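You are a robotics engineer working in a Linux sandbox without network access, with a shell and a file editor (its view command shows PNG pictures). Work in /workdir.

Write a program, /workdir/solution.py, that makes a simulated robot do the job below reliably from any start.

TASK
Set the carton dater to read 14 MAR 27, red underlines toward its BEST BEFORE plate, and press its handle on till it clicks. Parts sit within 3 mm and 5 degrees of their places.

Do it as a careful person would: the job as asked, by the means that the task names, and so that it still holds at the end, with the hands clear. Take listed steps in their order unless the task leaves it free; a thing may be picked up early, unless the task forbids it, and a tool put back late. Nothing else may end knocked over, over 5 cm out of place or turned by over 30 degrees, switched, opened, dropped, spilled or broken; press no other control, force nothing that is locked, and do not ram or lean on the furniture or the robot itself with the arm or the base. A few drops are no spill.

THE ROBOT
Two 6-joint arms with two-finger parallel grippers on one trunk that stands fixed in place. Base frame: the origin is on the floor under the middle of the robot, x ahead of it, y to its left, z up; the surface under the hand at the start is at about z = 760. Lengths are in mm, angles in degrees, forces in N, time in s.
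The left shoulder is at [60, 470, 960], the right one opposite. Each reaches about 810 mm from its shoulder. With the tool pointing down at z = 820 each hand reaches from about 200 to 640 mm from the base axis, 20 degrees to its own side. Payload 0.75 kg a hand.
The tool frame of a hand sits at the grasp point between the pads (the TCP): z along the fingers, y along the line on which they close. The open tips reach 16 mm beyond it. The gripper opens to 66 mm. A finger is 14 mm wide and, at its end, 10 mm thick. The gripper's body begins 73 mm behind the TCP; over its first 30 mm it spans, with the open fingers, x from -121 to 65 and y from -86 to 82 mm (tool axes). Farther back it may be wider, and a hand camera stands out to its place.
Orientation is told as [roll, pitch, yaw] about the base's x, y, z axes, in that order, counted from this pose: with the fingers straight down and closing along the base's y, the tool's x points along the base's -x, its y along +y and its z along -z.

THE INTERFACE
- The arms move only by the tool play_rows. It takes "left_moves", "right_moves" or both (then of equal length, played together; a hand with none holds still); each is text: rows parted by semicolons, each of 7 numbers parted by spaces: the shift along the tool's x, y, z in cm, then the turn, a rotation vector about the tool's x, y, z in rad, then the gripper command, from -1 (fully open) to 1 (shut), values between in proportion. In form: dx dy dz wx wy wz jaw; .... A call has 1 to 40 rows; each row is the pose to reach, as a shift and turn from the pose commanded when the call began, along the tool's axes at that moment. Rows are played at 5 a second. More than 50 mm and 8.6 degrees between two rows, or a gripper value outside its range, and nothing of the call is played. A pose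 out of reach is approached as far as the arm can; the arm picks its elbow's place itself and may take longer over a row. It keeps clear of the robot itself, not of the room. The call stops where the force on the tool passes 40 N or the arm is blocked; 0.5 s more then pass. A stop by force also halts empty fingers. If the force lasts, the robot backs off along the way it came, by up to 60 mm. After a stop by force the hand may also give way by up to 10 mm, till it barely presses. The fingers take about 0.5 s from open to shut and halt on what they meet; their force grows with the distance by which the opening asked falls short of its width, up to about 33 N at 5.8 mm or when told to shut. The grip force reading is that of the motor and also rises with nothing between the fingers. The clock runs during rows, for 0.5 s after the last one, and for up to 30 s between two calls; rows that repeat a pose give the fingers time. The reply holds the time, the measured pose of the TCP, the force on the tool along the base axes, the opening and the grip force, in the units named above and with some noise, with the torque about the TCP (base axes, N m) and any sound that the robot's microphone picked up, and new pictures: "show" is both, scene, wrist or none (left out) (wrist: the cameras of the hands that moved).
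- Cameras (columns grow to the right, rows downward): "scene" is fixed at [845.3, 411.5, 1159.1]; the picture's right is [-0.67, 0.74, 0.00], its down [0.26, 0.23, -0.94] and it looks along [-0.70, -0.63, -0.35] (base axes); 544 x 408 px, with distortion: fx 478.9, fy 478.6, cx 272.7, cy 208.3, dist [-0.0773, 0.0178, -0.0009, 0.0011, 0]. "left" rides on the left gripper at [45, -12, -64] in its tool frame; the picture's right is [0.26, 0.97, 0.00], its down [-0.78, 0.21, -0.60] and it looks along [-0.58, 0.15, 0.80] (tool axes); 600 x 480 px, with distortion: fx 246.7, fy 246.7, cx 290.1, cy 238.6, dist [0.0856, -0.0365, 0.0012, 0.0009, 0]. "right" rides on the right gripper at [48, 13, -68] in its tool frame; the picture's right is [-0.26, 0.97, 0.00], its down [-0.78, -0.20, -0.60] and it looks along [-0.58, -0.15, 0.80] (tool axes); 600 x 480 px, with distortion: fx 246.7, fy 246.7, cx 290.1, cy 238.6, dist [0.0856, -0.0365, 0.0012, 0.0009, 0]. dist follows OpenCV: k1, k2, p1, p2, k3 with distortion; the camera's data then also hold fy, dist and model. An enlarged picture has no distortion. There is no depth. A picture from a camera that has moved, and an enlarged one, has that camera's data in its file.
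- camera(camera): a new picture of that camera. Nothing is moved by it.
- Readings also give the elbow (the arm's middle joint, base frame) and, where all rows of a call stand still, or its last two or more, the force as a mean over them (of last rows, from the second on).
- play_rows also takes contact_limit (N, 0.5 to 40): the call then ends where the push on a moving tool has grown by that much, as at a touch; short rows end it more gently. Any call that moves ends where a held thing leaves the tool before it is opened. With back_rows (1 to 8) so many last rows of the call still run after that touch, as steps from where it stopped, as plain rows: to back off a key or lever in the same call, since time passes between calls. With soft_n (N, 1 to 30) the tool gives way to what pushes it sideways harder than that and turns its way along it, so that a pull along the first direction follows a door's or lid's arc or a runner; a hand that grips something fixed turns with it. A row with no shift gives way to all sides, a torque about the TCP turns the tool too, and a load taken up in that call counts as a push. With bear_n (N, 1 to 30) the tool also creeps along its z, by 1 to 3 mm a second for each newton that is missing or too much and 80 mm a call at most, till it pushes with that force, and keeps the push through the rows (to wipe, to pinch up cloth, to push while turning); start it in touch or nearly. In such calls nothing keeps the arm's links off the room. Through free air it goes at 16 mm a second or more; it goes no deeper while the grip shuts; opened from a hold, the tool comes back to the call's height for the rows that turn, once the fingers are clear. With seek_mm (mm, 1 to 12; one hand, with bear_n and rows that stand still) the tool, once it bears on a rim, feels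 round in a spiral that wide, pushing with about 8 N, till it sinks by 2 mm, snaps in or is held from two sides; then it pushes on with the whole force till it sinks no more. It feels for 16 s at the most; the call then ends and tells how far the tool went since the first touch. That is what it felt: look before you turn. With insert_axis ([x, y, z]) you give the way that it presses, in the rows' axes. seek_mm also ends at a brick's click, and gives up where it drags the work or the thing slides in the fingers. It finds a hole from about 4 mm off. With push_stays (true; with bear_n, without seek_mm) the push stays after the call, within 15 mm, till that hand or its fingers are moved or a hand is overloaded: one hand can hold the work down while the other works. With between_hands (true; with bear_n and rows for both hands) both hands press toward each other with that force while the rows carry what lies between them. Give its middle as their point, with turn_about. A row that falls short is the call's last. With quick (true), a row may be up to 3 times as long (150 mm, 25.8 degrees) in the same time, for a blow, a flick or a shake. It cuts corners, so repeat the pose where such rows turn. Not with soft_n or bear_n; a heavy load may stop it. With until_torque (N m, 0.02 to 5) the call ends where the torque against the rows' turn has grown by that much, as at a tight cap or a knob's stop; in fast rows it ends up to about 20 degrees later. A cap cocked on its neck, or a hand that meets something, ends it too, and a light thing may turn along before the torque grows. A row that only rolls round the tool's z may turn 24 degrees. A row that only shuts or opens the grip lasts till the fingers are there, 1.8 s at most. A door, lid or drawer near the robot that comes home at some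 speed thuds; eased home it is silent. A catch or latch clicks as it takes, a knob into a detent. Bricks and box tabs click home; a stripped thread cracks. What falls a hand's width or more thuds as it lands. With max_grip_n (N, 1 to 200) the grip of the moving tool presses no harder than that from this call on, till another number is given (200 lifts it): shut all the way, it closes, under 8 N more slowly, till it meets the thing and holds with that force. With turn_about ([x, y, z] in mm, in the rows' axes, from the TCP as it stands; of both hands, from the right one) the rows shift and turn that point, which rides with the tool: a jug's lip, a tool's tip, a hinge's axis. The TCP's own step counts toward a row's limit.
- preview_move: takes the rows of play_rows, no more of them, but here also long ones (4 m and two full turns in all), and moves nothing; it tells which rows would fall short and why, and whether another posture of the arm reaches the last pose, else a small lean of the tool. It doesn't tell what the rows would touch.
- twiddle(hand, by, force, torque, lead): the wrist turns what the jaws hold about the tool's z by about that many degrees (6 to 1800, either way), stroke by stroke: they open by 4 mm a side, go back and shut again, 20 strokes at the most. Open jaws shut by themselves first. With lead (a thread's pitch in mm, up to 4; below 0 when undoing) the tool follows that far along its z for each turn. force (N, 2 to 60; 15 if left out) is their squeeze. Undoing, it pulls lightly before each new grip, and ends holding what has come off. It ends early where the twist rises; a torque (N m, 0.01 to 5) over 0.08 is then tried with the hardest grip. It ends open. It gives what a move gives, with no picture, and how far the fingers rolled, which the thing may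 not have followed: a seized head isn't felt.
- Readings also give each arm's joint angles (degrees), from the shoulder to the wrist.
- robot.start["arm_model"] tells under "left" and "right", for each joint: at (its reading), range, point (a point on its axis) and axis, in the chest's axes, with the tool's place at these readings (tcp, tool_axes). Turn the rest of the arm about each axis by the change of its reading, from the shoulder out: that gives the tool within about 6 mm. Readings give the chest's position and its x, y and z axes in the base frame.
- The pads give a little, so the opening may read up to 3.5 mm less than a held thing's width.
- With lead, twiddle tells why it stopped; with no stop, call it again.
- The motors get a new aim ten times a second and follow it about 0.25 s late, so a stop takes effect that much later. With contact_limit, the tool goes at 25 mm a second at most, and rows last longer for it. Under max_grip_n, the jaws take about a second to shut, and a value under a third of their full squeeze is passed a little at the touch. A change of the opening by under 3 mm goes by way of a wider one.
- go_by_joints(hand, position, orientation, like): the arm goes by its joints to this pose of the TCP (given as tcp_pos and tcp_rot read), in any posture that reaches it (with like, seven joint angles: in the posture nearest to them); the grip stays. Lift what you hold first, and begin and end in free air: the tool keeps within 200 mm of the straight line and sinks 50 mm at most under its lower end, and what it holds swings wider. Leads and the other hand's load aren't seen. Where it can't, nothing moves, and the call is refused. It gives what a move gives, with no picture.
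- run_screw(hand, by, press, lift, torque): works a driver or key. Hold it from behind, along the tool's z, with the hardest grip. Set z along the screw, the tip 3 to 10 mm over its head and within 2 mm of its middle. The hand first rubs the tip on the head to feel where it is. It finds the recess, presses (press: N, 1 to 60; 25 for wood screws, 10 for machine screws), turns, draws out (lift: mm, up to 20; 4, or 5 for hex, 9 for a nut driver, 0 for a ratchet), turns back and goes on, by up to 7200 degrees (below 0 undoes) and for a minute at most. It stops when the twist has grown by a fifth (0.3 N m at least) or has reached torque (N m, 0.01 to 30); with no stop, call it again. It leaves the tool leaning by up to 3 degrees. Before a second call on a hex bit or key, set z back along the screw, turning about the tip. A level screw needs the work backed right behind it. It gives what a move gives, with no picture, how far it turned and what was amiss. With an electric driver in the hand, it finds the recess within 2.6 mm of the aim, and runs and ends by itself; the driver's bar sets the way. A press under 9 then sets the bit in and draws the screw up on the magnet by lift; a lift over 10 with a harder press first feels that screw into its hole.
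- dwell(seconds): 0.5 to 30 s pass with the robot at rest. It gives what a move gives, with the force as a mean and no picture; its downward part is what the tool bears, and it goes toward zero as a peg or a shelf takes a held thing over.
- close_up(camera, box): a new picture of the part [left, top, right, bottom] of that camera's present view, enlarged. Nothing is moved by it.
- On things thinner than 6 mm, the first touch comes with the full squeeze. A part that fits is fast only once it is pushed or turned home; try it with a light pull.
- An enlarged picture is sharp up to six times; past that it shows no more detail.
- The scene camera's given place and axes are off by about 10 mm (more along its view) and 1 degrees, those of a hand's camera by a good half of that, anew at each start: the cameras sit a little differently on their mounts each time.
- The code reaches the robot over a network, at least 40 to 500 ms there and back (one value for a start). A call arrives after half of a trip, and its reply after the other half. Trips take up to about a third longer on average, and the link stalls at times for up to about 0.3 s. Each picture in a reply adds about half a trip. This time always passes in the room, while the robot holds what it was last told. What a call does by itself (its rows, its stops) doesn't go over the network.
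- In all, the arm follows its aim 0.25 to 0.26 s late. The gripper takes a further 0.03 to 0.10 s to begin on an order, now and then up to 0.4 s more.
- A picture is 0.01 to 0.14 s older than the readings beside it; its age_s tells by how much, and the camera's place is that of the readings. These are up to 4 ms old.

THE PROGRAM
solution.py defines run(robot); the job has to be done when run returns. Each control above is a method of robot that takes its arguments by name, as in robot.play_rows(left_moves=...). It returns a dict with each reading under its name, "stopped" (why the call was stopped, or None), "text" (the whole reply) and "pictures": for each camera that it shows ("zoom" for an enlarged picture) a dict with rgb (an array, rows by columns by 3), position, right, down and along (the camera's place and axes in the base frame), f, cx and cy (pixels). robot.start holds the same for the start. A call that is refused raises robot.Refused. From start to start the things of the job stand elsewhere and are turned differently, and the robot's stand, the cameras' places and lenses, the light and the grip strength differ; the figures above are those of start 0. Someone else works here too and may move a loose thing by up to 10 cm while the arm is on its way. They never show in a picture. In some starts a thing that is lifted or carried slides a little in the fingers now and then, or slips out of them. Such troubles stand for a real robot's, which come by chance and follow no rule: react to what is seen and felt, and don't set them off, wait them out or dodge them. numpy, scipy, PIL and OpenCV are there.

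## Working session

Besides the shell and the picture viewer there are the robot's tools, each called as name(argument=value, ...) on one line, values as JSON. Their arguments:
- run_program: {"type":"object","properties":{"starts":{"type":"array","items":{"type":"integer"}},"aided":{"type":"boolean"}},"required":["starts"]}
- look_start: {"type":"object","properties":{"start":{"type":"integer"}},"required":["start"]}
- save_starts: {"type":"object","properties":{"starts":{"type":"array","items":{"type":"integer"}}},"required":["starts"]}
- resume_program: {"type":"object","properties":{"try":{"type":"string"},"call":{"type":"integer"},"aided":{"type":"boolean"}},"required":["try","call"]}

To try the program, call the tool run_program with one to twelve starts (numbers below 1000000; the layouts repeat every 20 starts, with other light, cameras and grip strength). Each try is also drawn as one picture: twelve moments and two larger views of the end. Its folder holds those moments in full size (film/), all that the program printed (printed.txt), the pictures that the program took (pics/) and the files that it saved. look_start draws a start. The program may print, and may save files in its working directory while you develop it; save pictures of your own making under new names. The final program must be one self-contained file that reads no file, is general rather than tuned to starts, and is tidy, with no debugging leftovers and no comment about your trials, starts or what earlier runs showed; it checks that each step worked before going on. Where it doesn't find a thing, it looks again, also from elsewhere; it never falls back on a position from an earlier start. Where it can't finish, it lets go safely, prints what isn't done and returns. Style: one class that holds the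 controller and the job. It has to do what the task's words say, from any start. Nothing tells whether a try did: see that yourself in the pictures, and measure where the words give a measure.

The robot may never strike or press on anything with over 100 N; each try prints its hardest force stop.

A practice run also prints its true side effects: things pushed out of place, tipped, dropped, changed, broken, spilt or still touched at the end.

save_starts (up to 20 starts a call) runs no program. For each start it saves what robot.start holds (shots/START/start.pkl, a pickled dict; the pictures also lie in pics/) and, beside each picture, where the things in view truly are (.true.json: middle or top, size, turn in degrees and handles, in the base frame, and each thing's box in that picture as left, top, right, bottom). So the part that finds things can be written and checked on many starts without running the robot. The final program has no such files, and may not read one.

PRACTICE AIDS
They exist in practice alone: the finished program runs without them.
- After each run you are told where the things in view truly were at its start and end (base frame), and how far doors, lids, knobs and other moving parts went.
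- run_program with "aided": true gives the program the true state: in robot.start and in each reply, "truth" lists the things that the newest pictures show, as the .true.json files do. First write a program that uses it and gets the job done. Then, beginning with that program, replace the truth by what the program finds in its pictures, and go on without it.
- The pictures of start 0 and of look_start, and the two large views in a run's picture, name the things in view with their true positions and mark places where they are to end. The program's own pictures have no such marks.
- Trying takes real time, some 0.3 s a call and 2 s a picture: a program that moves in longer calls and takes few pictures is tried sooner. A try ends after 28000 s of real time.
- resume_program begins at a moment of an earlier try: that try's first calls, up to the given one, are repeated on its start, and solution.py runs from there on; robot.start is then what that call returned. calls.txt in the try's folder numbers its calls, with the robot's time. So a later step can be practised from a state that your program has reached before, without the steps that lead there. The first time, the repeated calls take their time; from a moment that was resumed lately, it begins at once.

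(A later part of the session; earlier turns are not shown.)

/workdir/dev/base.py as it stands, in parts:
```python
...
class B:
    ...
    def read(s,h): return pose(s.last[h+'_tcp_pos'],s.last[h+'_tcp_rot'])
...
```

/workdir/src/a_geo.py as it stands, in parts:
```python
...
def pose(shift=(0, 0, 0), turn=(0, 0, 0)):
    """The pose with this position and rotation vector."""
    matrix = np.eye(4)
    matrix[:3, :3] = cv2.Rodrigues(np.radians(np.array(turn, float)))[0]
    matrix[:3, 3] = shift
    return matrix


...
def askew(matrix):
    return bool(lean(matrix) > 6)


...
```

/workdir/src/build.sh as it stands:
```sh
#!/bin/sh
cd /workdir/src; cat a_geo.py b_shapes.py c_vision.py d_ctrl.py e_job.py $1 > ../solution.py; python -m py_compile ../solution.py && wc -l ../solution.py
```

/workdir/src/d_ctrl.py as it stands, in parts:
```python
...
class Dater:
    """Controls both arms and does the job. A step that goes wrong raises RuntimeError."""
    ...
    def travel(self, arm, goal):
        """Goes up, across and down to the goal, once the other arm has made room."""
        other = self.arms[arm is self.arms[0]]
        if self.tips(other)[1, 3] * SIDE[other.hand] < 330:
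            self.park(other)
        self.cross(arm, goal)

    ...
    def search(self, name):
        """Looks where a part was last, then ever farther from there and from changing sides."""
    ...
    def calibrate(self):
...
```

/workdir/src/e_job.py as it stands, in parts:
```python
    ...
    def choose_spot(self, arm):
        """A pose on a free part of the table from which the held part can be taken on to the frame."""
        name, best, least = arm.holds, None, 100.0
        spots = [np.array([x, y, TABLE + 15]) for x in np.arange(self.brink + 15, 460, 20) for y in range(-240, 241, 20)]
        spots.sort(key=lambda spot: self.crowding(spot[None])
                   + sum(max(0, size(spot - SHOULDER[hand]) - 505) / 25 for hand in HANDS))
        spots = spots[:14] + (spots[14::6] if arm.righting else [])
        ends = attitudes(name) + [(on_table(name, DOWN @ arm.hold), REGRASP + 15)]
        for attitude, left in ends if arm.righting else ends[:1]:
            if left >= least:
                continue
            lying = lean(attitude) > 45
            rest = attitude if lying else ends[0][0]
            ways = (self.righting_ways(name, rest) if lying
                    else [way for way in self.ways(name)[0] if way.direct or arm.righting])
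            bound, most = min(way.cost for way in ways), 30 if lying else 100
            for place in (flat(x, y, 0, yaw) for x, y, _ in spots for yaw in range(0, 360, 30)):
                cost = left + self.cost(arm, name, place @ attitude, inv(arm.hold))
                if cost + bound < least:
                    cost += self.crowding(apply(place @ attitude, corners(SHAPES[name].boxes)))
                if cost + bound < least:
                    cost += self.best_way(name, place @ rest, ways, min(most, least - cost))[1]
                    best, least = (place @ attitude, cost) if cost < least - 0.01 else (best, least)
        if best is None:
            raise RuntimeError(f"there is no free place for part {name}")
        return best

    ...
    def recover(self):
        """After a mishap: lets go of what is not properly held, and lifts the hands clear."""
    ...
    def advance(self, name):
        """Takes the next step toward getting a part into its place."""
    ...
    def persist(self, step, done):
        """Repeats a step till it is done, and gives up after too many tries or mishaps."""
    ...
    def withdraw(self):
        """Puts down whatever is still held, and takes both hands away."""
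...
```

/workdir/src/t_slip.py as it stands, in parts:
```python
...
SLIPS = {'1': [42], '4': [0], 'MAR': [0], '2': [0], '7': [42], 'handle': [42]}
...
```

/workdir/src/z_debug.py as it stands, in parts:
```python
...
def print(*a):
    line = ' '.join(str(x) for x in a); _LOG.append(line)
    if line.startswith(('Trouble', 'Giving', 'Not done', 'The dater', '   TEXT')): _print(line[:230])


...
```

```bash
cd /workdir/src; python - <<'E'
def sub(f,a,b):
    s=open(f).read(); assert s.count(a)==1,(f,a); open(f,'w').write(s.replace(a,b))
sub('e_job.py','''        if best is None:
            raise RuntimeError(f"there is no free''','''        if best is None:
            arm.righting = True
            raise RuntimeError(f"there is no free''')
E
cat > t_right.py <<'E'


def _run(robot):
    d = Dater(robot); d.calibrate(); d.search('handle'); d.search('MAR')
    SLIPS.clear()
    for name, tilt in TESTS:
        try:
            d.persist(lambda: d.advance(name), lambda: name in d.fitted or any(a.holds == name for a in d.arms))
            arm = next(a for a in d.arms if a.holds == name)
            SLIPS[name] = [tilt]
            tips = d.tips(arm)
            goal = pose(np.r_[np.clip(d.things['frame'][:2, 3] - tips[:2, 3], -170, 170), 10]) @ tips
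            try:
                d.travel(arm, goal)
            except RuntimeError as e:
                print('Trouble:', e); d.recover()
            d.persist(lambda: d.advance(name), lambda: name in d.fitted or name in d.things and not askew(d.things[name]))
            print('Trouble: none, upright', name, d.reply['clock'])
        except (RuntimeError, StopIteration) as e:
            print('Giving up', name, e); d.withdraw()
    d.withdraw()


TESTS = [('handle', 42), ('handle', 0), ('2', 0), ('MAR', 0), ('4', 0)]
E
./build.sh "z_debug.py t_slip.py t_right.py"; cd ../dev; export OMP_NUM_THREADS=1 OPENBLAS_NUM_THREADS=1; (timeout 280 python mock.py 11 > o1.txt 2>&1 &); time timeout 280 python mock.py 19 2>&1 | tail -20; sleep 5; tail -20 o1.txt
```

```text
1684 ../solution.py
Trouble: injected slip of handle at [ 341.11 -227.56  827.76]
Trouble: none, upright handle 71.60000000000048
Trouble: injected slip of handle at [ 400.64 -143.63  865.43]
Trouble: none, upright handle 87.6000000000007
Trouble: injected slip of 2 at [383.62 133.44 832.96]
Trouble: none, upright 2 114.80000000000109
Trouble: injected slip of MAR at [388.27 197.74 832.99]
Trouble: none, upright MAR 139.40000000000063
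Trouble: injected slip of 4 at [380.3   35.63 833.04]
Trouble: none, upright 4 166.79999999999907
calls 103 clock 170
Trouble: injected slip of handle at [428.75 -89.16 821.55]
Trouble: none, upright handle 108.800000000001
Trouble: injected slip of handle at [ 348.81 -150.58  898.09]
Trouble: none, upright handle 125.60000000000124
Trouble: injected slip of 2 at [343.3   13.32 836.07]
Trouble: none, upright 2 158.99999999999952
Trouble: injected slip of MAR at [340.14  59.45 836.09]
Trouble: none, upright MAR 187.79999999999788
Trouble: injected slip of 4 at [395.37  10.72 865.95]
Trouble: none, upright 4 209.19999999999666
calls 115 clock 213
real	0m8.467s
user	0m8.214s
sys	0m0.092s
```

run_program(starts=[11,19])

```text
start 11: the program ran to its end; ended at 1013 s after 442 calls; force stops 0; side effects: none; picture: runs/021_start11/film.png
truly, at the start (base frame, mm): dater frame middle [331.0, -132.0, 774.0], turned 46.0 degrees; digit seven block middle [315.0, 141.0, 781.0], turned -51.0 degrees; digit one block middle [368.0, 76.0, 781.0], turned -51.0 degrees; march block middle [363.0, 181.0, 781.0], turned -51.0 degrees; digit two block middle [390.0, 148.0, 781.0], turned -51.0 degrees; digit four block middle [443.0, 83.0, 781.0], turned -51.0 degrees; dater handle middle [459.0, -164.0, 794.0], turned -80.0 degrees; may block middle [342.0, 109.0, 781.0], turned -51.0 degrees; digit three block middle [395.0, 44.0, 781.0], turned -51.0 degrees; type case middle [379.0, 112.0, 767.0], turned -51.0 degrees; digit nine block middle [416.0, 116.0, 781.0], turned -51.0 degrees; sealed nutmeg pouch middle [575.0, -235.0, 767.0]; teacup middle [580.0, -70.0, 791.0], turned -70.0 degrees; waybill sticker middle [575.0, -420.0, 761.0],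 turned -94.0 degrees; label backing card middle [575.0, -420.0, 760.0], turned -94.0 degrees; teacup middle [570.0, 50.0, 791.0], turned 60.0 degrees
truly, at the end (base frame, mm): dater frame middle [331.0, -132.0, 774.0], turned 46.0 degrees; digit seven block middle [315.0, 142.0, 781.0], turned -51.0 degrees; digit one block middle [369.0, 75.0, 781.0], turned -50.0 degrees; march block middle [317.0, 32.0, 770.0], turned 169.0 degrees; digit two block middle [383.0, 112.0, 789.0], turned -4.0 degrees; digit four block middle [272.0, -43.0, 775.0], turned 29.0 degrees; dater handle middle [362.0, -248.0, 794.0], turned -122.0 degrees; waybill sticker middle [575.0, -420.0, 761.0], turned -94.0 degrees; label backing card middle [575.0, -420.0, 760.0], turned -94.0 degrees; may block middle [342.0, 109.0, 781.0], turned -54.0 degrees; sealed nutmeg pouch middle [571.0, -245.0, 767.0]; open mango pouch middle [610.0, 365.0, 768.0]; digit nine block middle [416.0, 116.0, 781.0], turned -51.0 degrees; type case middle [379.0, 113.0, 767.0], turned -51.0 degrees; thank-you card middle [560.0, 190.0, 761.0], turned -95.0 degrees; sealer timer dial middle [581.0, 620.0, 788.0], turned to 0.0 degrees (shut 0.0, open 180.0)
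truly, parts that move: sealer timer dial turns from 0 (shut) to 180 (open) degrees: 0 at the start, 0 to 0 on the way, 0 at the end; kettle switch turns from 0 (shut) to 14 (open) degrees: 0 at the start, 0 to 0 on the way, 0 at the end
reach, approached as far as the arm can: row 1 (row 1: the arm would meet the robot's body; short by 16.0 mm and 2.0 degrees)"] None None
   TEXT 624.2 ["left hand out of reach, approached as far as the arm can: row 1 (row 1: the arm would meet the robot's body; short by 4.0 mm and 0.0 degrees)"] None None
Trouble: the fingers did not get down beside part MAR
   TEXT 635.9 ["left hand out of reach, approached as far as the arm can: row 1 (row 1: the arm would meet the robot's body; short by 25.0 mm and 3.0 degrees)"] None None
Trouble: the fingers did not get down beside part MAR
   TEXT 656.8 ["left hand out of reach, approached as far as the arm can: row 1 (row 1: the arm would meet the robot's body; short by 16.0 mm and 2.0 degrees)"] None None
   TEXT 665.3 ["left hand out of reach, approached as far as the arm can: row 1 (row 1: the arm would meet the robot's body; short by 3.0 mm and 0.0 degrees)"] None None
   TEXT 666.2 ["left hand out of reach, approached as far as the arm can: row 1 (row 1: the arm would meet the robot's body; short by 17.0 mm and 2.0 degrees)"] None None
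Trouble: the fingers did not get down beside part MAR
   TEXT 687.9 ["left hand out of reach, approached as far as the arm can: row 1 (row 1: the arm would meet the robot's body; short by 23.0 mm and 3.0 degrees)"] None None
Trouble: the fingers did not get down beside part MAR
   TEXT 707.2 ["left hand out of reach, approached as far as the arm can: row 1 (row 1: the arm would meet the robot's body; short by 23.0 mm and 3.0 degrees)"] None None
Trouble: the fingers did not get down beside part MAR
   TEXT 727.8 ["left hand out of reach, approached as far as the arm can: row 1 (row 1: the arm would meet the robot's body; short by 25.0 mm and 3.0 degrees)"] None None
Trouble: the fingers did not get down beside part MAR
Trouble: the fingers did not get down beside part MAR
   TEXT 799.5 ["left hand out of reach, approached as far as the arm can: row 2 (row 2: the arm would meet the robot's body; short by 7.0 mm and 1.0 degrees)"] None None
Trouble: the left arm did not get where it should
Trouble: the left arm did not get where it should
   TEXT 850.3 ["left hand out of reach, approached as far as the arm can: row 1 (row 1: the arm would meet the robot's body; short by 31.0 mm and 3.0 degrees)"] None None
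Trouble: the fingers did not get down beside part MAR
Giving up MAR too much has gone wrong
Trouble: injected slip of 4 at [346.75 -56.63 833.71]
Trouble: none, upright 4 998.3

start 19: the program ran to its end; ended at 906 s after 397 calls; force stops 0; side effects: cup tipped; cup was pushed out of place; picture: runs/021_start19/film.png
truly, at the start (base frame, mm): dater frame middle [382.0, 8.0, 774.0], turned 137.0 degrees; digit seven block middle [339.0, 319.0, 781.0], turned -103.0 degrees; digit one block middle [320.0, 237.0, 781.0], turned -103.0 degrees; march block middle [399.0, 305.0, 781.0], turned -103.0 degrees; digit two block middle [389.0, 264.0, 781.0], turned -103.0 degrees; digit four block middle [370.0, 182.0, 781.0], turned -103.0 degrees; dater handle middle [295.0, -178.0, 794.0], turned 65.0 degrees; digit nine block middle [380.0, 223.0, 781.0], turned -103.0 degrees; may block middle [329.0, 278.0, 781.0], turned -103.0 degrees; type case middle [354.0, 251.0, 767.0], turned -103.0 degrees; digit three block middle [310.0, 196.0, 781.0], turned -103.0 degrees; teacup middle [570.0, 250.0, 791.0], turned 60.0 degrees; teacup middle [580.0, 130.0, 791.0], turned -70.0 degrees; thank-you card middle [560.0, 390.0, 761.0], turned -95.0 degrees; sealed nutmeg pouch middle [575.0, -35.0, 767.0]; waybill sticker middle [575.0, -220.0, 761.0], turned -94.0 degrees
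truly, at the end (base frame, mm): dater frame middle [382.0, 8.0, 774.0], turned 137.0 degrees; digit seven block middle [338.0, 319.0, 781.0], turned -104.0 degrees; digit one block middle [319.0, 238.0, 781.0], turned -104.0 degrees; march block middle [265.0, -35.0, 775.0], turned 30.0 degrees; digit two block middle [455.0, 118.0, 775.0], turned -61.0 degrees; digit four block middle [461.0, 181.0, 775.0], turned 90.0 degrees; dater handle middle [402.0, -132.0, 794.0], turned -150.0 degrees; may block middle [328.0, 279.0, 781.0], turned -104.0 degrees; type case middle [354.0, 251.0, 767.0], turned -104.0 degrees; digit nine block middle [379.0, 223.0, 781.0], turned -104.0 degrees; digit three block middle [309.0, 197.0, 781.0], turned -103.0 degrees; teacup middle [529.0, 306.0, 789.0], turned 145.0 degrees; thank-you card middle [560.0, 390.0, 761.0], turned -95.0 degrees; waybill sticker middle [575.0, -220.0, 761.0], turned -94.0 degrees; label backing card middle [575.0, -220.0, 760.0], turned -94.0 degrees; open mango pouch middle [610.0, 565.0, 768.0]
truly, parts that move: kettle switch turns from 0 (shut) to 14 (open) degrees: 0 at the start, 0 to 0 on the way, 0 at the end
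Trouble: injected slip of handle at [ 337.27 -231.5   828.99]
Trouble: none, upright handle 296.6
   TEXT 323.6 ['stopped in row 9 (right hand): the held thing left the tool; the commanded pose is now the measured one'] None 'stopped in row 9 (right hand): the held thing left the tool; the commanded pose is now the measured on
Trouble: the right arm was stopped in row 9 (right hand): the held thing left the tool; the commanded pose is now the measured one
Trouble: injected slip of handle at [ 389.05 -112.63  866.95]
Trouble: none, upright handle 366.9
Trouble: injected slip of 2 at [381.77 131.99 831.73]
Trouble: none, upright 2 499.1
Trouble: injected slip of MAR at [382.08 157.89 834.57]
Trouble: the fingers did not get down beside part MAR
Trouble: none, upright MAR 661.5
Trouble: injected slip of 4 at [375.53  60.99 832.68]
Trouble: the place on the table is taken
Trouble: none, upright 4 893.9
```

```bash
cd /workdir; ls; ls src dev runs | head -120; wc -l src/*.py; cat src/build.sh
```

```text
__pycache__
dev
pics
runs
shots
solution.py
src
start0
dev:
a.png
b.png
base.py
cal.py
calib.pkl
geo1.py
geofit.py
glyphs.pkl
kin.py
lib.py
m_left.png
m_right.png
m_scene.png
mock.py
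mont.py
o1.txt
o2.txt
plan.py
plan2.py
plate.pkl
plot.py
reach.py
sh.py
sheet.py
src_016
src_017
st.sh
t1.py
t10.py
t11.py
t12.py
t13.py
t14.py
t15.py
t16.py
t17.py
t18.py
t19.py
t2.py
t20.py
t21.py
t22.py
t23.py
t3.py
t30.py
t31.py
t32.py
t33.py
t34.py
t35.py
t36.py
t4.py
t40.py
t41.py
t42.py
t43.py
t44.py
t45.py
t46.py
t47.py
t48.py
t49.py
t5.py
t6.py
t7.py
t8.py
t9.py
tops.pkl
tri.py
vis.py

runs:
002_start1
003_start0
004_start0
005_start0
005_start1
005_start2
006_start2
006_start4
007_start4
008_start0
008_start1
009_start1
010_start0
011_start0
011_start1
012_start0
012_start1
012_start2
013_start0
013_start2
013_start3
014_start0
014_start2
014_start3
014_start4
014_start7
014_start8
015_start1
015_start10
015_start11
015_start12
015_start13
015_start14
015_start4
015_start6
015_start7
015_start9
016_start4
016_start7
017_start21
017_start26
018_start12
018_start9
019_start10
019_start18
020_start10
020_start18
  129 src/a_geo.py
  188 src/b_shapes.py
  291 src/c_vision.py
  598 src/d_ctrl.py
  304 src/e_job.py
   58 src/e_test.py
   44 src/t_drop.py
   53 src/t_fine.py
   24 src/t_fric.py
   24 src/t_right.py
   47 src/t_slip.py
  103 src/z_debug.py
 1863 total
#!/bin/sh
cd /workdir/src; cat a_geo.py b_shapes.py c_vision.py d_ctrl.py e_job.py $1 > ../solution.py; python -m py_compile ../solution.py && wc -l ../solution.py
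```

```bash
cd /workdir/src; cat a_geo.py b_shapes.py
```

```text
"""Sets the carton dater to 14 MAR 27 and presses its handle on.

Each hand's camera and joint readings are first calibrated on the type case and the frame. Every
part is then measured from close by, fitting its edges in an enlarged picture, before it is taken
and before it is put in. A part that the hand at the frame cannot reach is passed over by way of a
free place on the table. Lengths are in mm, angles in degrees, poses are 4 x 4 matrices.
"""
import contextlib
import itertools
from types import SimpleNamespace

import cv2
import numpy as np
from scipy.optimize import least_squares
from scipy.spatial.transform import Rotation

# ---------------------------------------------------------------------------------- geometry


def pose(shift=(0, 0, 0), turn=(0, 0, 0)):
    """The pose with this position and rotation vector."""
    matrix = np.eye(4)
    matrix[:3, :3] = cv2.Rodrigues(np.radians(np.array(turn, float)))[0]
    matrix[:3, 3] = shift
    return matrix


def flat(x, y, z, yaw=0.0):
    return pose((x, y, z), (0, 0, yaw))


def inv(matrix):
    result = np.eye(4)
    result[:3, :3] = matrix[:3, :3].T
    result[:3, 3] = -matrix[:3, :3].T @ matrix[:3, 3]
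    return result


def apply(matrix, points):
    return np.asarray(points, float) @ matrix[:3, :3].T + matrix[:3, 3]


def twist(matrix):
    """Position and rotation vector of a pose, as six numbers."""
    return np.r_[matrix[:3, 3], Rotation.from_matrix(matrix[:3, :3]).as_rotvec(degrees=True)]


def raised(matrix, height):
    return pose((0, 0, height)) @ matrix


def heading(matrix):
    return np.degrees(np.arctan2(matrix[1, 0], matrix[0, 0]))


def lean(matrix):
    """The angle between a pose's z axis and the vertical."""
    return np.degrees(np.arccos(np.clip(matrix[2, 2], -1, 1)))


def askew(matrix):
    return bool(lean(matrix) > 6)


def levelled(matrix):
    return flat(*matrix[:3, 3], heading(matrix))


def size(vector):
    return np.linalg.norm(vector, axis=-1)


def unit(vector):
    return vector / (size(vector)[..., None] + 1e-12)


RING = np.array([flat(0, 0, 0, yaw)[:3, 0] for yaw in range(0, 360, 45)])  # eight level directions


def offsets(x=(0, 1), y=(0, 1), z=(0, 1), turn=(0, 1), axis=(0, 0, 1)):
    """A grid of poses; shifts and the turn about the axis are given as (reach either way, step)."""
    axes = [np.arange(-reach, reach + step / 2, step) for reach, step in (x, y, z, turn)]
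    grid = np.array(list(itertools.product(*axes)))
    poses = np.tile(np.eye(4), (len(grid), 1, 1))
    poses[:, :3, :3] = Rotation.from_rotvec(grid[:, 3:] * axis, degrees=True).as_matrix()
    poses[:, :3, 3] = grid[:, :3]
    return poses


# -------------------------------------------------------------------------------------- arms

HANDS = ("left", "right")
SIDE = {"left": 1, "right": -1}
SHOULDER = {hand: np.array([60.0, 470.0 * SIDE[hand], 960.0]) for hand in HANDS}
UPPER_ARM, ELBOW_SET, FOREARM, WRIST = 305.85, 11.227, 300.0, 199.75
DOWN = pose(turn=(0, 180, 0))
TIPS = pose((3.7, 0, 16))  # the middle between the fingertips, in the tool's frame
FRICTION = np.array([0.17, 1.2, 0.4, 0.18, 0.25, 0.2])  # degrees by which a joint trails


def forward(hand, joints):
    """The tool's pose at these joint angles."""
    waist, shoulder, elbow, roll, pitch, spin = joints
    return (pose(SHOULDER[hand], (0, 0, waist)) @ pose(turn=(0, shoulder + ELBOW_SET, 0))
            @ pose((0, 0, UPPER_ARM), (0, elbow - ELBOW_SET, 0)) @ pose((0, 0, FOREARM), (0, 0, roll))
            @ pose(turn=(0, pitch, 0)) @ pose((0, 0, WRIST), (0, 0, spin)))


def backward(hand, tool):
    """The joint angles for this pose of the tool; beyond reach the arm is straight."""
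    wrist = tool[:3, 3] - WRIST * tool[:3, 2] - SHOULDER[hand]
    span = size(wrist)
    inner = np.arccos(np.clip((UPPER_ARM**2 + span**2 - FOREARM**2) / (2 * UPPER_ARM * span), -1, 1))
    bend = np.arccos(np.clip((span**2 - UPPER_ARM**2 - FOREARM**2) / (2 * UPPER_ARM * FOREARM), -1, 1))
    waist = np.degrees(np.arctan2(wrist[1], wrist[0]))
    shoulder = np.degrees(np.arctan2(size(wrist[:2]), wrist[2]) - inner) - ELBOW_SET
    elbow = np.degrees(bend) + ELBOW_SET
    rest = inv(flat(0, 0, 0, waist) @ pose(turn=(0, shoulder + elbow, 0))) @ tool
    wrist_angles = np.arctan2([rest[1, 2], size(rest[:2, 2]), rest[2, 1]],
                              [rest[0, 2], rest[2, 2], -rest[2, 0]])
    return np.r_[waist, shoulder, elbow, np.degrees(wrist_angles)]


def read_pose(reply, hand):
    tool = pose(reply[hand + "_tcp_pos"])
    tool[:3, :3] = Rotation.from_euler("xyz", reply[hand + "_tcp_rot"], degrees=True).as_matrix()
    return tool @ DOWN


# ------------------------------------------------------------------------------------- parts
# A part's origin is the middle of its top. Its edges are rows of twelve numbers: a point, the
# edge's direction, the way out across it, and a mix of colours that grows along that way (zeros
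# where the background is unknown).

TABLE = 760.0
DATE = ("1", "4", "MAR", "2", "7")
POCKETS = [np.array([x, 6.0, 0.0]) for x in (-44, -22, 0, 22, 44)]
HEAD, SHANK, PEG = 14.5, 16.5, 10.0
BRIGHTER, LESS_RED, ANY = (0.33, 0.34, 0.33), (-0.4, 0.7, 0.3), (0, 0, 0)
GLYPHS = {  # outlines in tenths of a mm; holes run the other way round
    "1": "-12,100 -52,73 -52,49 -12,73 -12,-39 -53,-39 -53,-62 59,-62 59,-39 21,-39 21,100",
    "2": "-34,95 -50,80 -58,56 -26,54 -23,65 -8,77 3,77 17,70 20,50 8,31 -31,-3 -50,-23 -60,-40 -60,-62 "
         "56,-62 56,-37 -22,-37 -14,-25 32,13 45,29 54,57 48,82 33,95 14,102 -12,101",
    "3": "-6,102 -27,98 -43,89 -54,75 -60,57 -28,55 -23,68 -8,77 5,77 16,70 21,58 19,46 4,34 -19,33 -19,8 "
         "5,8 18,2 24,-8 22,-27 11,-36 -5,-38 -22,-31 -29,-15 -62,-18 -56,-37 -42,-53 -22,-62 5,-64 "
         "36,-56 55,-34 56,-6 46,10 19,22 35,27 52,48 53,64 48,81 36,93 18,100",
    "4": "11,70 11,-6 -38,-6 | 42,100 6,100 -64,-6 -64,-29 11,-29 11,-62 42,-62 42,-29 65,-29 65,-6 42,-6",
    "7": "55,100 -58,100 -58,74 25,74 -5,30 -21,-2 -31,-34 -34,-62 0,-62 3,-32 12,-1 26,29 55,75",
    "9": "-6,77 6,76 15,70 23,49 18,28 -1,18 -18,23 -26,43 -22,66 | -7,102 -35,94 -50,80 -58,57 -58,32 "
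         "-46,9 -22,-5 6,-2 24,11 20,-21 12,-34 0,-39 -16,-36 -26,-23 -56,-27 -49,-45 -22,-63 0,-64 "
         "27,-56 46,-35 56,0 57,35 50,69 41,85 19,99",
    "MAR": "3,32 11,9 -5,9 | 46,31 66,31 70,27 70,21 65,17 46,17 | -29,39 -42,39 -54,1 -66,39 -80,39 "
           "-80,-11 -71,-11 -71,26 -58,-11 -51,-11 -38,26 -38,-11 -29,-11 | -3,39 -21,-11 -11,-11 -7,2 "
           "13,2 18,-11 28,-11 9,39 | 36,39 36,-11 46,-11 46,9 59,9 71,-11 82,-11 69,10 76,14 80,21 "
           "80,29 77,35 67,39",
    "MAY": "9,32 17,9 1,9 | -25,40 -39,40 -52,1 -65,40 -79,40 -79,-13 -70,-13 -70,26 -56,-13 -48,-13 "
           "-34,26 -34,-13 -25,-13 | 16,40 3,40 -17,-13 -6,-13 -1,1 20,1 25,-13 35,-13 | 83,40 72,40 "
           "58,17 45,40 34,40 53,9 53,-13 63,-13 63,9",
}
LETTERS = {
    "B": "0,0 49,0 63,5 71,13 73,22 68,37 56,44 64,50 68,61 66,72 59,80 45,84 0,84 | 17,52 17,71 41,71 48,68 "
         "51,61 49,55 44,52 | 17,14 17,37 45,37 52,34 55,26 53,18 46,14",
    "E": "0,0 67,0 67,14 17,14 17,35 61,35 61,49 17,49 17,71 64,71 64,84 0,84",
    "F": "0,0 17,0 17,30 60,30 60,44 17,44 17,71 61,71 61,84 0,84",
    "O": "42,-2 64,4 78,17 84,42 78,67 64,80 42,86 20,80 6,67 0,42 6,17 20,4 | 42,12 27,17 19,28 17,42 19,57 "
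         "27,68 42,73 56,68 64,57 66,42 64,28 56,17",
    "R": "0,0 17,0 17,32 37,32 56,0 75,0 54,35 67,44 71,59 66,76 47,84 0,84 | 17,46 17,71 45,71 54,64 54,53 46,46",
    "T": "26,0 44,0 44,71 70,71 70,84 0,84 0,71 26,71",
}
LETTERING = zip("BETBEFORE", (-42.06, -33.39, -18.02, -6.68, 1.97, 9.97, 17.0, 26.68, 35.35))


def rectangle(left, right, front, back):
    return np.array([(left, front), (right, front), (right, back), (left, back)], float)


def outlines(text):
    return [np.array([corner.split(",") for corner in outline.split()], float) * 0.1003 for outline in text.split("|")]


def edge(start, end, out, colours, step):
    start, end = np.array(start, float), np.array(end, float)
    count = max(1, int(size(end - start) / step))
    along = (np.arange(count)[:, None] + 1) / (count + 1)
    return np.c_[start + along * (end - start), np.tile(np.r_[unit(end - start), out, colours], (count, 1))]


def outline_edges(corners, colours, step, height=0.0):
    """The edges of a flat figure whose corners run anticlockwise."""
    corners = np.c_[corners, np.full(len(corners), height)]
    return np.vstack([edge(a, b, unit(np.cross(b - a, (0, 0, 1))), colours, step)
                      for a, b in zip(corners, np.roll(corners, -1, axis=0))])


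def box(low, high, radius=0.0, colours=None, wooden=False):
    """A box with rounded edges; its outline is fitted only if colours are given."""
    return SimpleNamespace(low=np.array(low, float), high=np.array(high, float), radius=radius,
                           colours=colours, wooden=wooden)


def shape(marks, boxes, step, details=()):
    marks = np.vstack([np.zeros((0, 12)), *marks])
    return SimpleNamespace(marks=marks, fine_marks=np.vstack([marks, *details]), boxes=boxes, step=step,
                           height=-min(part.low[2] for part in boxes))


UNDERLINE = rectangle(-7.22, 7.22, -10.31, -8.75)
RUBBER = outline_edges(rectangle(-6.5, 6.5, -8.5, 8.5), LESS_RED, 1.0, -HEAD - SHANK)
BLOCK_BOXES = [box((-10.1, -13.12, -13.8), (10.1, 13.12, 0), 1.4, ANY, wooden=True),
               box((-8.05, -10.05, -28.6), (8.05, 10.05, -10), 0.4, ANY, wooden=True),
               box((-6.8, -8.8, -HEAD - SHANK), (6.8, 8.8, -28.6))]
SHAPES = {name: shape([outline_edges(UNDERLINE, LESS_RED, 0.6), RUBBER]
                      + [outline_edges(corners, BRIGHTER, 0.6) for corners in outlines(GLYPHS[name])],
                      BLOCK_BOXES, 1.0) for name in GLYPHS}
BLANK = shape([RUBBER], BLOCK_BOXES, 1.0)  # a fallen block, whose glyph may be either way round
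SHAPES["frame"] = shape(
    [outline_edges(rectangle(-50, 50, -28, -13.05), LESS_RED, 1.5, 0.2)]
    + [outline_edges(rectangle(-8.77, 8.77, -10.8, 10.8) + pocket[:2], BRIGHTER, 1.5) for pocket in POCKETS],
    [box((-80, -30, -18), (80, 30, 0)), box((-72, 2, 0), (-64, 10, PEG)), box((64, 2, 0), (72, 10, PEG))], 1.5,
    [outline_edges(corners + (x, -24.75), -np.array(LESS_RED), 1.3, 0.2)
     for letter, x in LETTERING for corners in outlines(LETTERS[letter])])
SHAPES["case"] = shape([], [box((-88, -58, -14), (88, 58, 0), 0.5, BRIGHTER)], 3.0)
SHAPES["handle"] = shape([], [
    box((-60, -9.85, -19.2), (60, 9.85, 0), 4.5, (-1, 1, 0)),
    box((-53.7, -4.8, -47), (-44.4, 4.8, -19), 0.5, BRIGHTER), box((44.4, -4.8, -47), (53.7, 4.8, -19), 0.5, BRIGHTER),
    box((-78, -14, -52.1), (78, 14, -46.8), 0.3, (1, -0.5, 0)),
    box((-78, -18, -67.1), (-58.2, 18, -52.5), 0.5, BRIGHTER), box((58.2, -18, -67.1), (78, 18, -52.5), 0.5, BRIGHTER),
], 1.5)
SEATS = {name: [pose(pocket + (0, 0, HEAD))] for name, pocket in zip(DATE, POCKETS)}  # places in the frame
SEATS["handle"] = [flat(0, 6, SHAPES["handle"].height, yaw) for yaw in (0, 180)]


def frame_with(names):
    """The shape of the frame with these blocks in it."""
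    frame, head = SimpleNamespace(**vars(SHAPES["frame"])), BLOCK_BOXES[0]
    for seat in (SEATS[name][0][:3, 3] for name in names if name in DATE):
        frame.boxes = frame.boxes + [box(head.low + seat, head.high + seat, wooden=True)]
        frame.marks = np.r_[frame.marks, outline_edges(UNDERLINE + seat[:2], LESS_RED, 2.5, HEAD)]
    return frame


def corners(boxes, margin=0.0):
    return np.array([corner for part in boxes
                     for corner in itertools.product(*zip(part.low - margin, part.high + margin))])


def distance(points, part):
    """How near the points come to a box."""
    return size(np.maximum(np.maximum(part.low - points, points - part.high) + part.radius, 0)).min() - part.radius


def gap(points, form, where):
    """How near the points come to a part."""
    points = apply(inv(where), points)
    return min(distance(points, part) for part in form.boxes)


def silhouette(part, eye, step, creases):
    """The outline of a box as it is seen from the eye, and if asked the creases within it."""
    low, high = part.low + part.radius, part.high - part.radius
    edges = [np.zeros((0, 12))]
    for axis in range(3):
        across = np.eye(3)[[(axis + 1) % 3, (axis + 2) % 3]]
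        for signs in itertools.product((-1, 1), repeat=2):
            faces = across * np.array(signs)[:, None]
            start = np.where(faces.sum(0) > 0, high, low)
            facing = faces @ (eye - start) > part.radius
            if facing[0] != facing[1] or (creases and facing[0]):
                out = unit(np.cross(np.eye(3)[axis], eye - start))
                out *= np.sign(out @ faces.sum(0))
                start = start + part.radius * (unit(faces.sum(0)) if facing.all() else out)
                edges.append(edge(start, start + (high - low) * np.eye(3)[axis], out, part.colours, step))
    return np.vstack(edges)


def behind(part, eye, points, margin):
    """Which points a box, grown by the margin, hides from the eye."""
    rays = points - eye + 1e-9
    near, far = (part.low - margin - eye) / rays, (part.high + margin - eye) / rays
    entry, leave = np.minimum(near, far).max(1), np.maximum(near, far).min(1)
    return (entry < leave) & (entry < 1) & (leave > 0)


def visible_edges(form, where, view, others=(), fine=True):
    """The edges of a part that neither it nor one of the others, (shape, pose), hides."""
    eye = apply(inv(where), view.pose[:3, 3])
    groups = [(None, form.fine_marks if fine else form.marks)]
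    groups += [(part, silhouette(part, eye, form.step, part.wooden and lean(where) > 50))
               for part in form.boxes if part.colours is not None]
    edges = np.vstack([rows[~np.any([behind(part, eye, rows[:, :3], -0.1 if owner is None else 0.3)
                                     & (part is not owner) for part in form.boxes], axis=0)]
                       for owner, rows in groups])
    for other, other_pose in others:
        for part in other.boxes:
            edges = edges[~behind(part, apply(inv(other_pose), view.pose[:3, 3]),
                                  apply(inv(other_pose) @ where, edges[:, :3]), 0.6)]
    return edges


def finger_lines(width, length):
    """For each finger, the four corners of its outline in the frame of the tips."""
    for side in (1, -1):
        far = np.array([-4.98, side * (width - 0.26) / 2, 0])
        near = far + (9.96, side * 1.46, 0)
        yield side, np.array([far + length * np.array([-0.32, side * 0.08, -1]), far, near,
                              near + length * np.array([0.22, side * 0.40, -1])])


def finger_edges(width):
    edges = []
    for side, (far_root, far, near, near_root) in finger_lines(width, 20):
        edges += [edge(far, far + (9.96, 0, 0), (0, -side, 1), BRIGHTER, 0.8),
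                  edge(far, far_root, (0, -side, 0), BRIGHTER, 1.4),
                  edge(near, near_root, (1, 0, 1), BRIGHTER, 1.4)]
    return np.vstack(edges)
```

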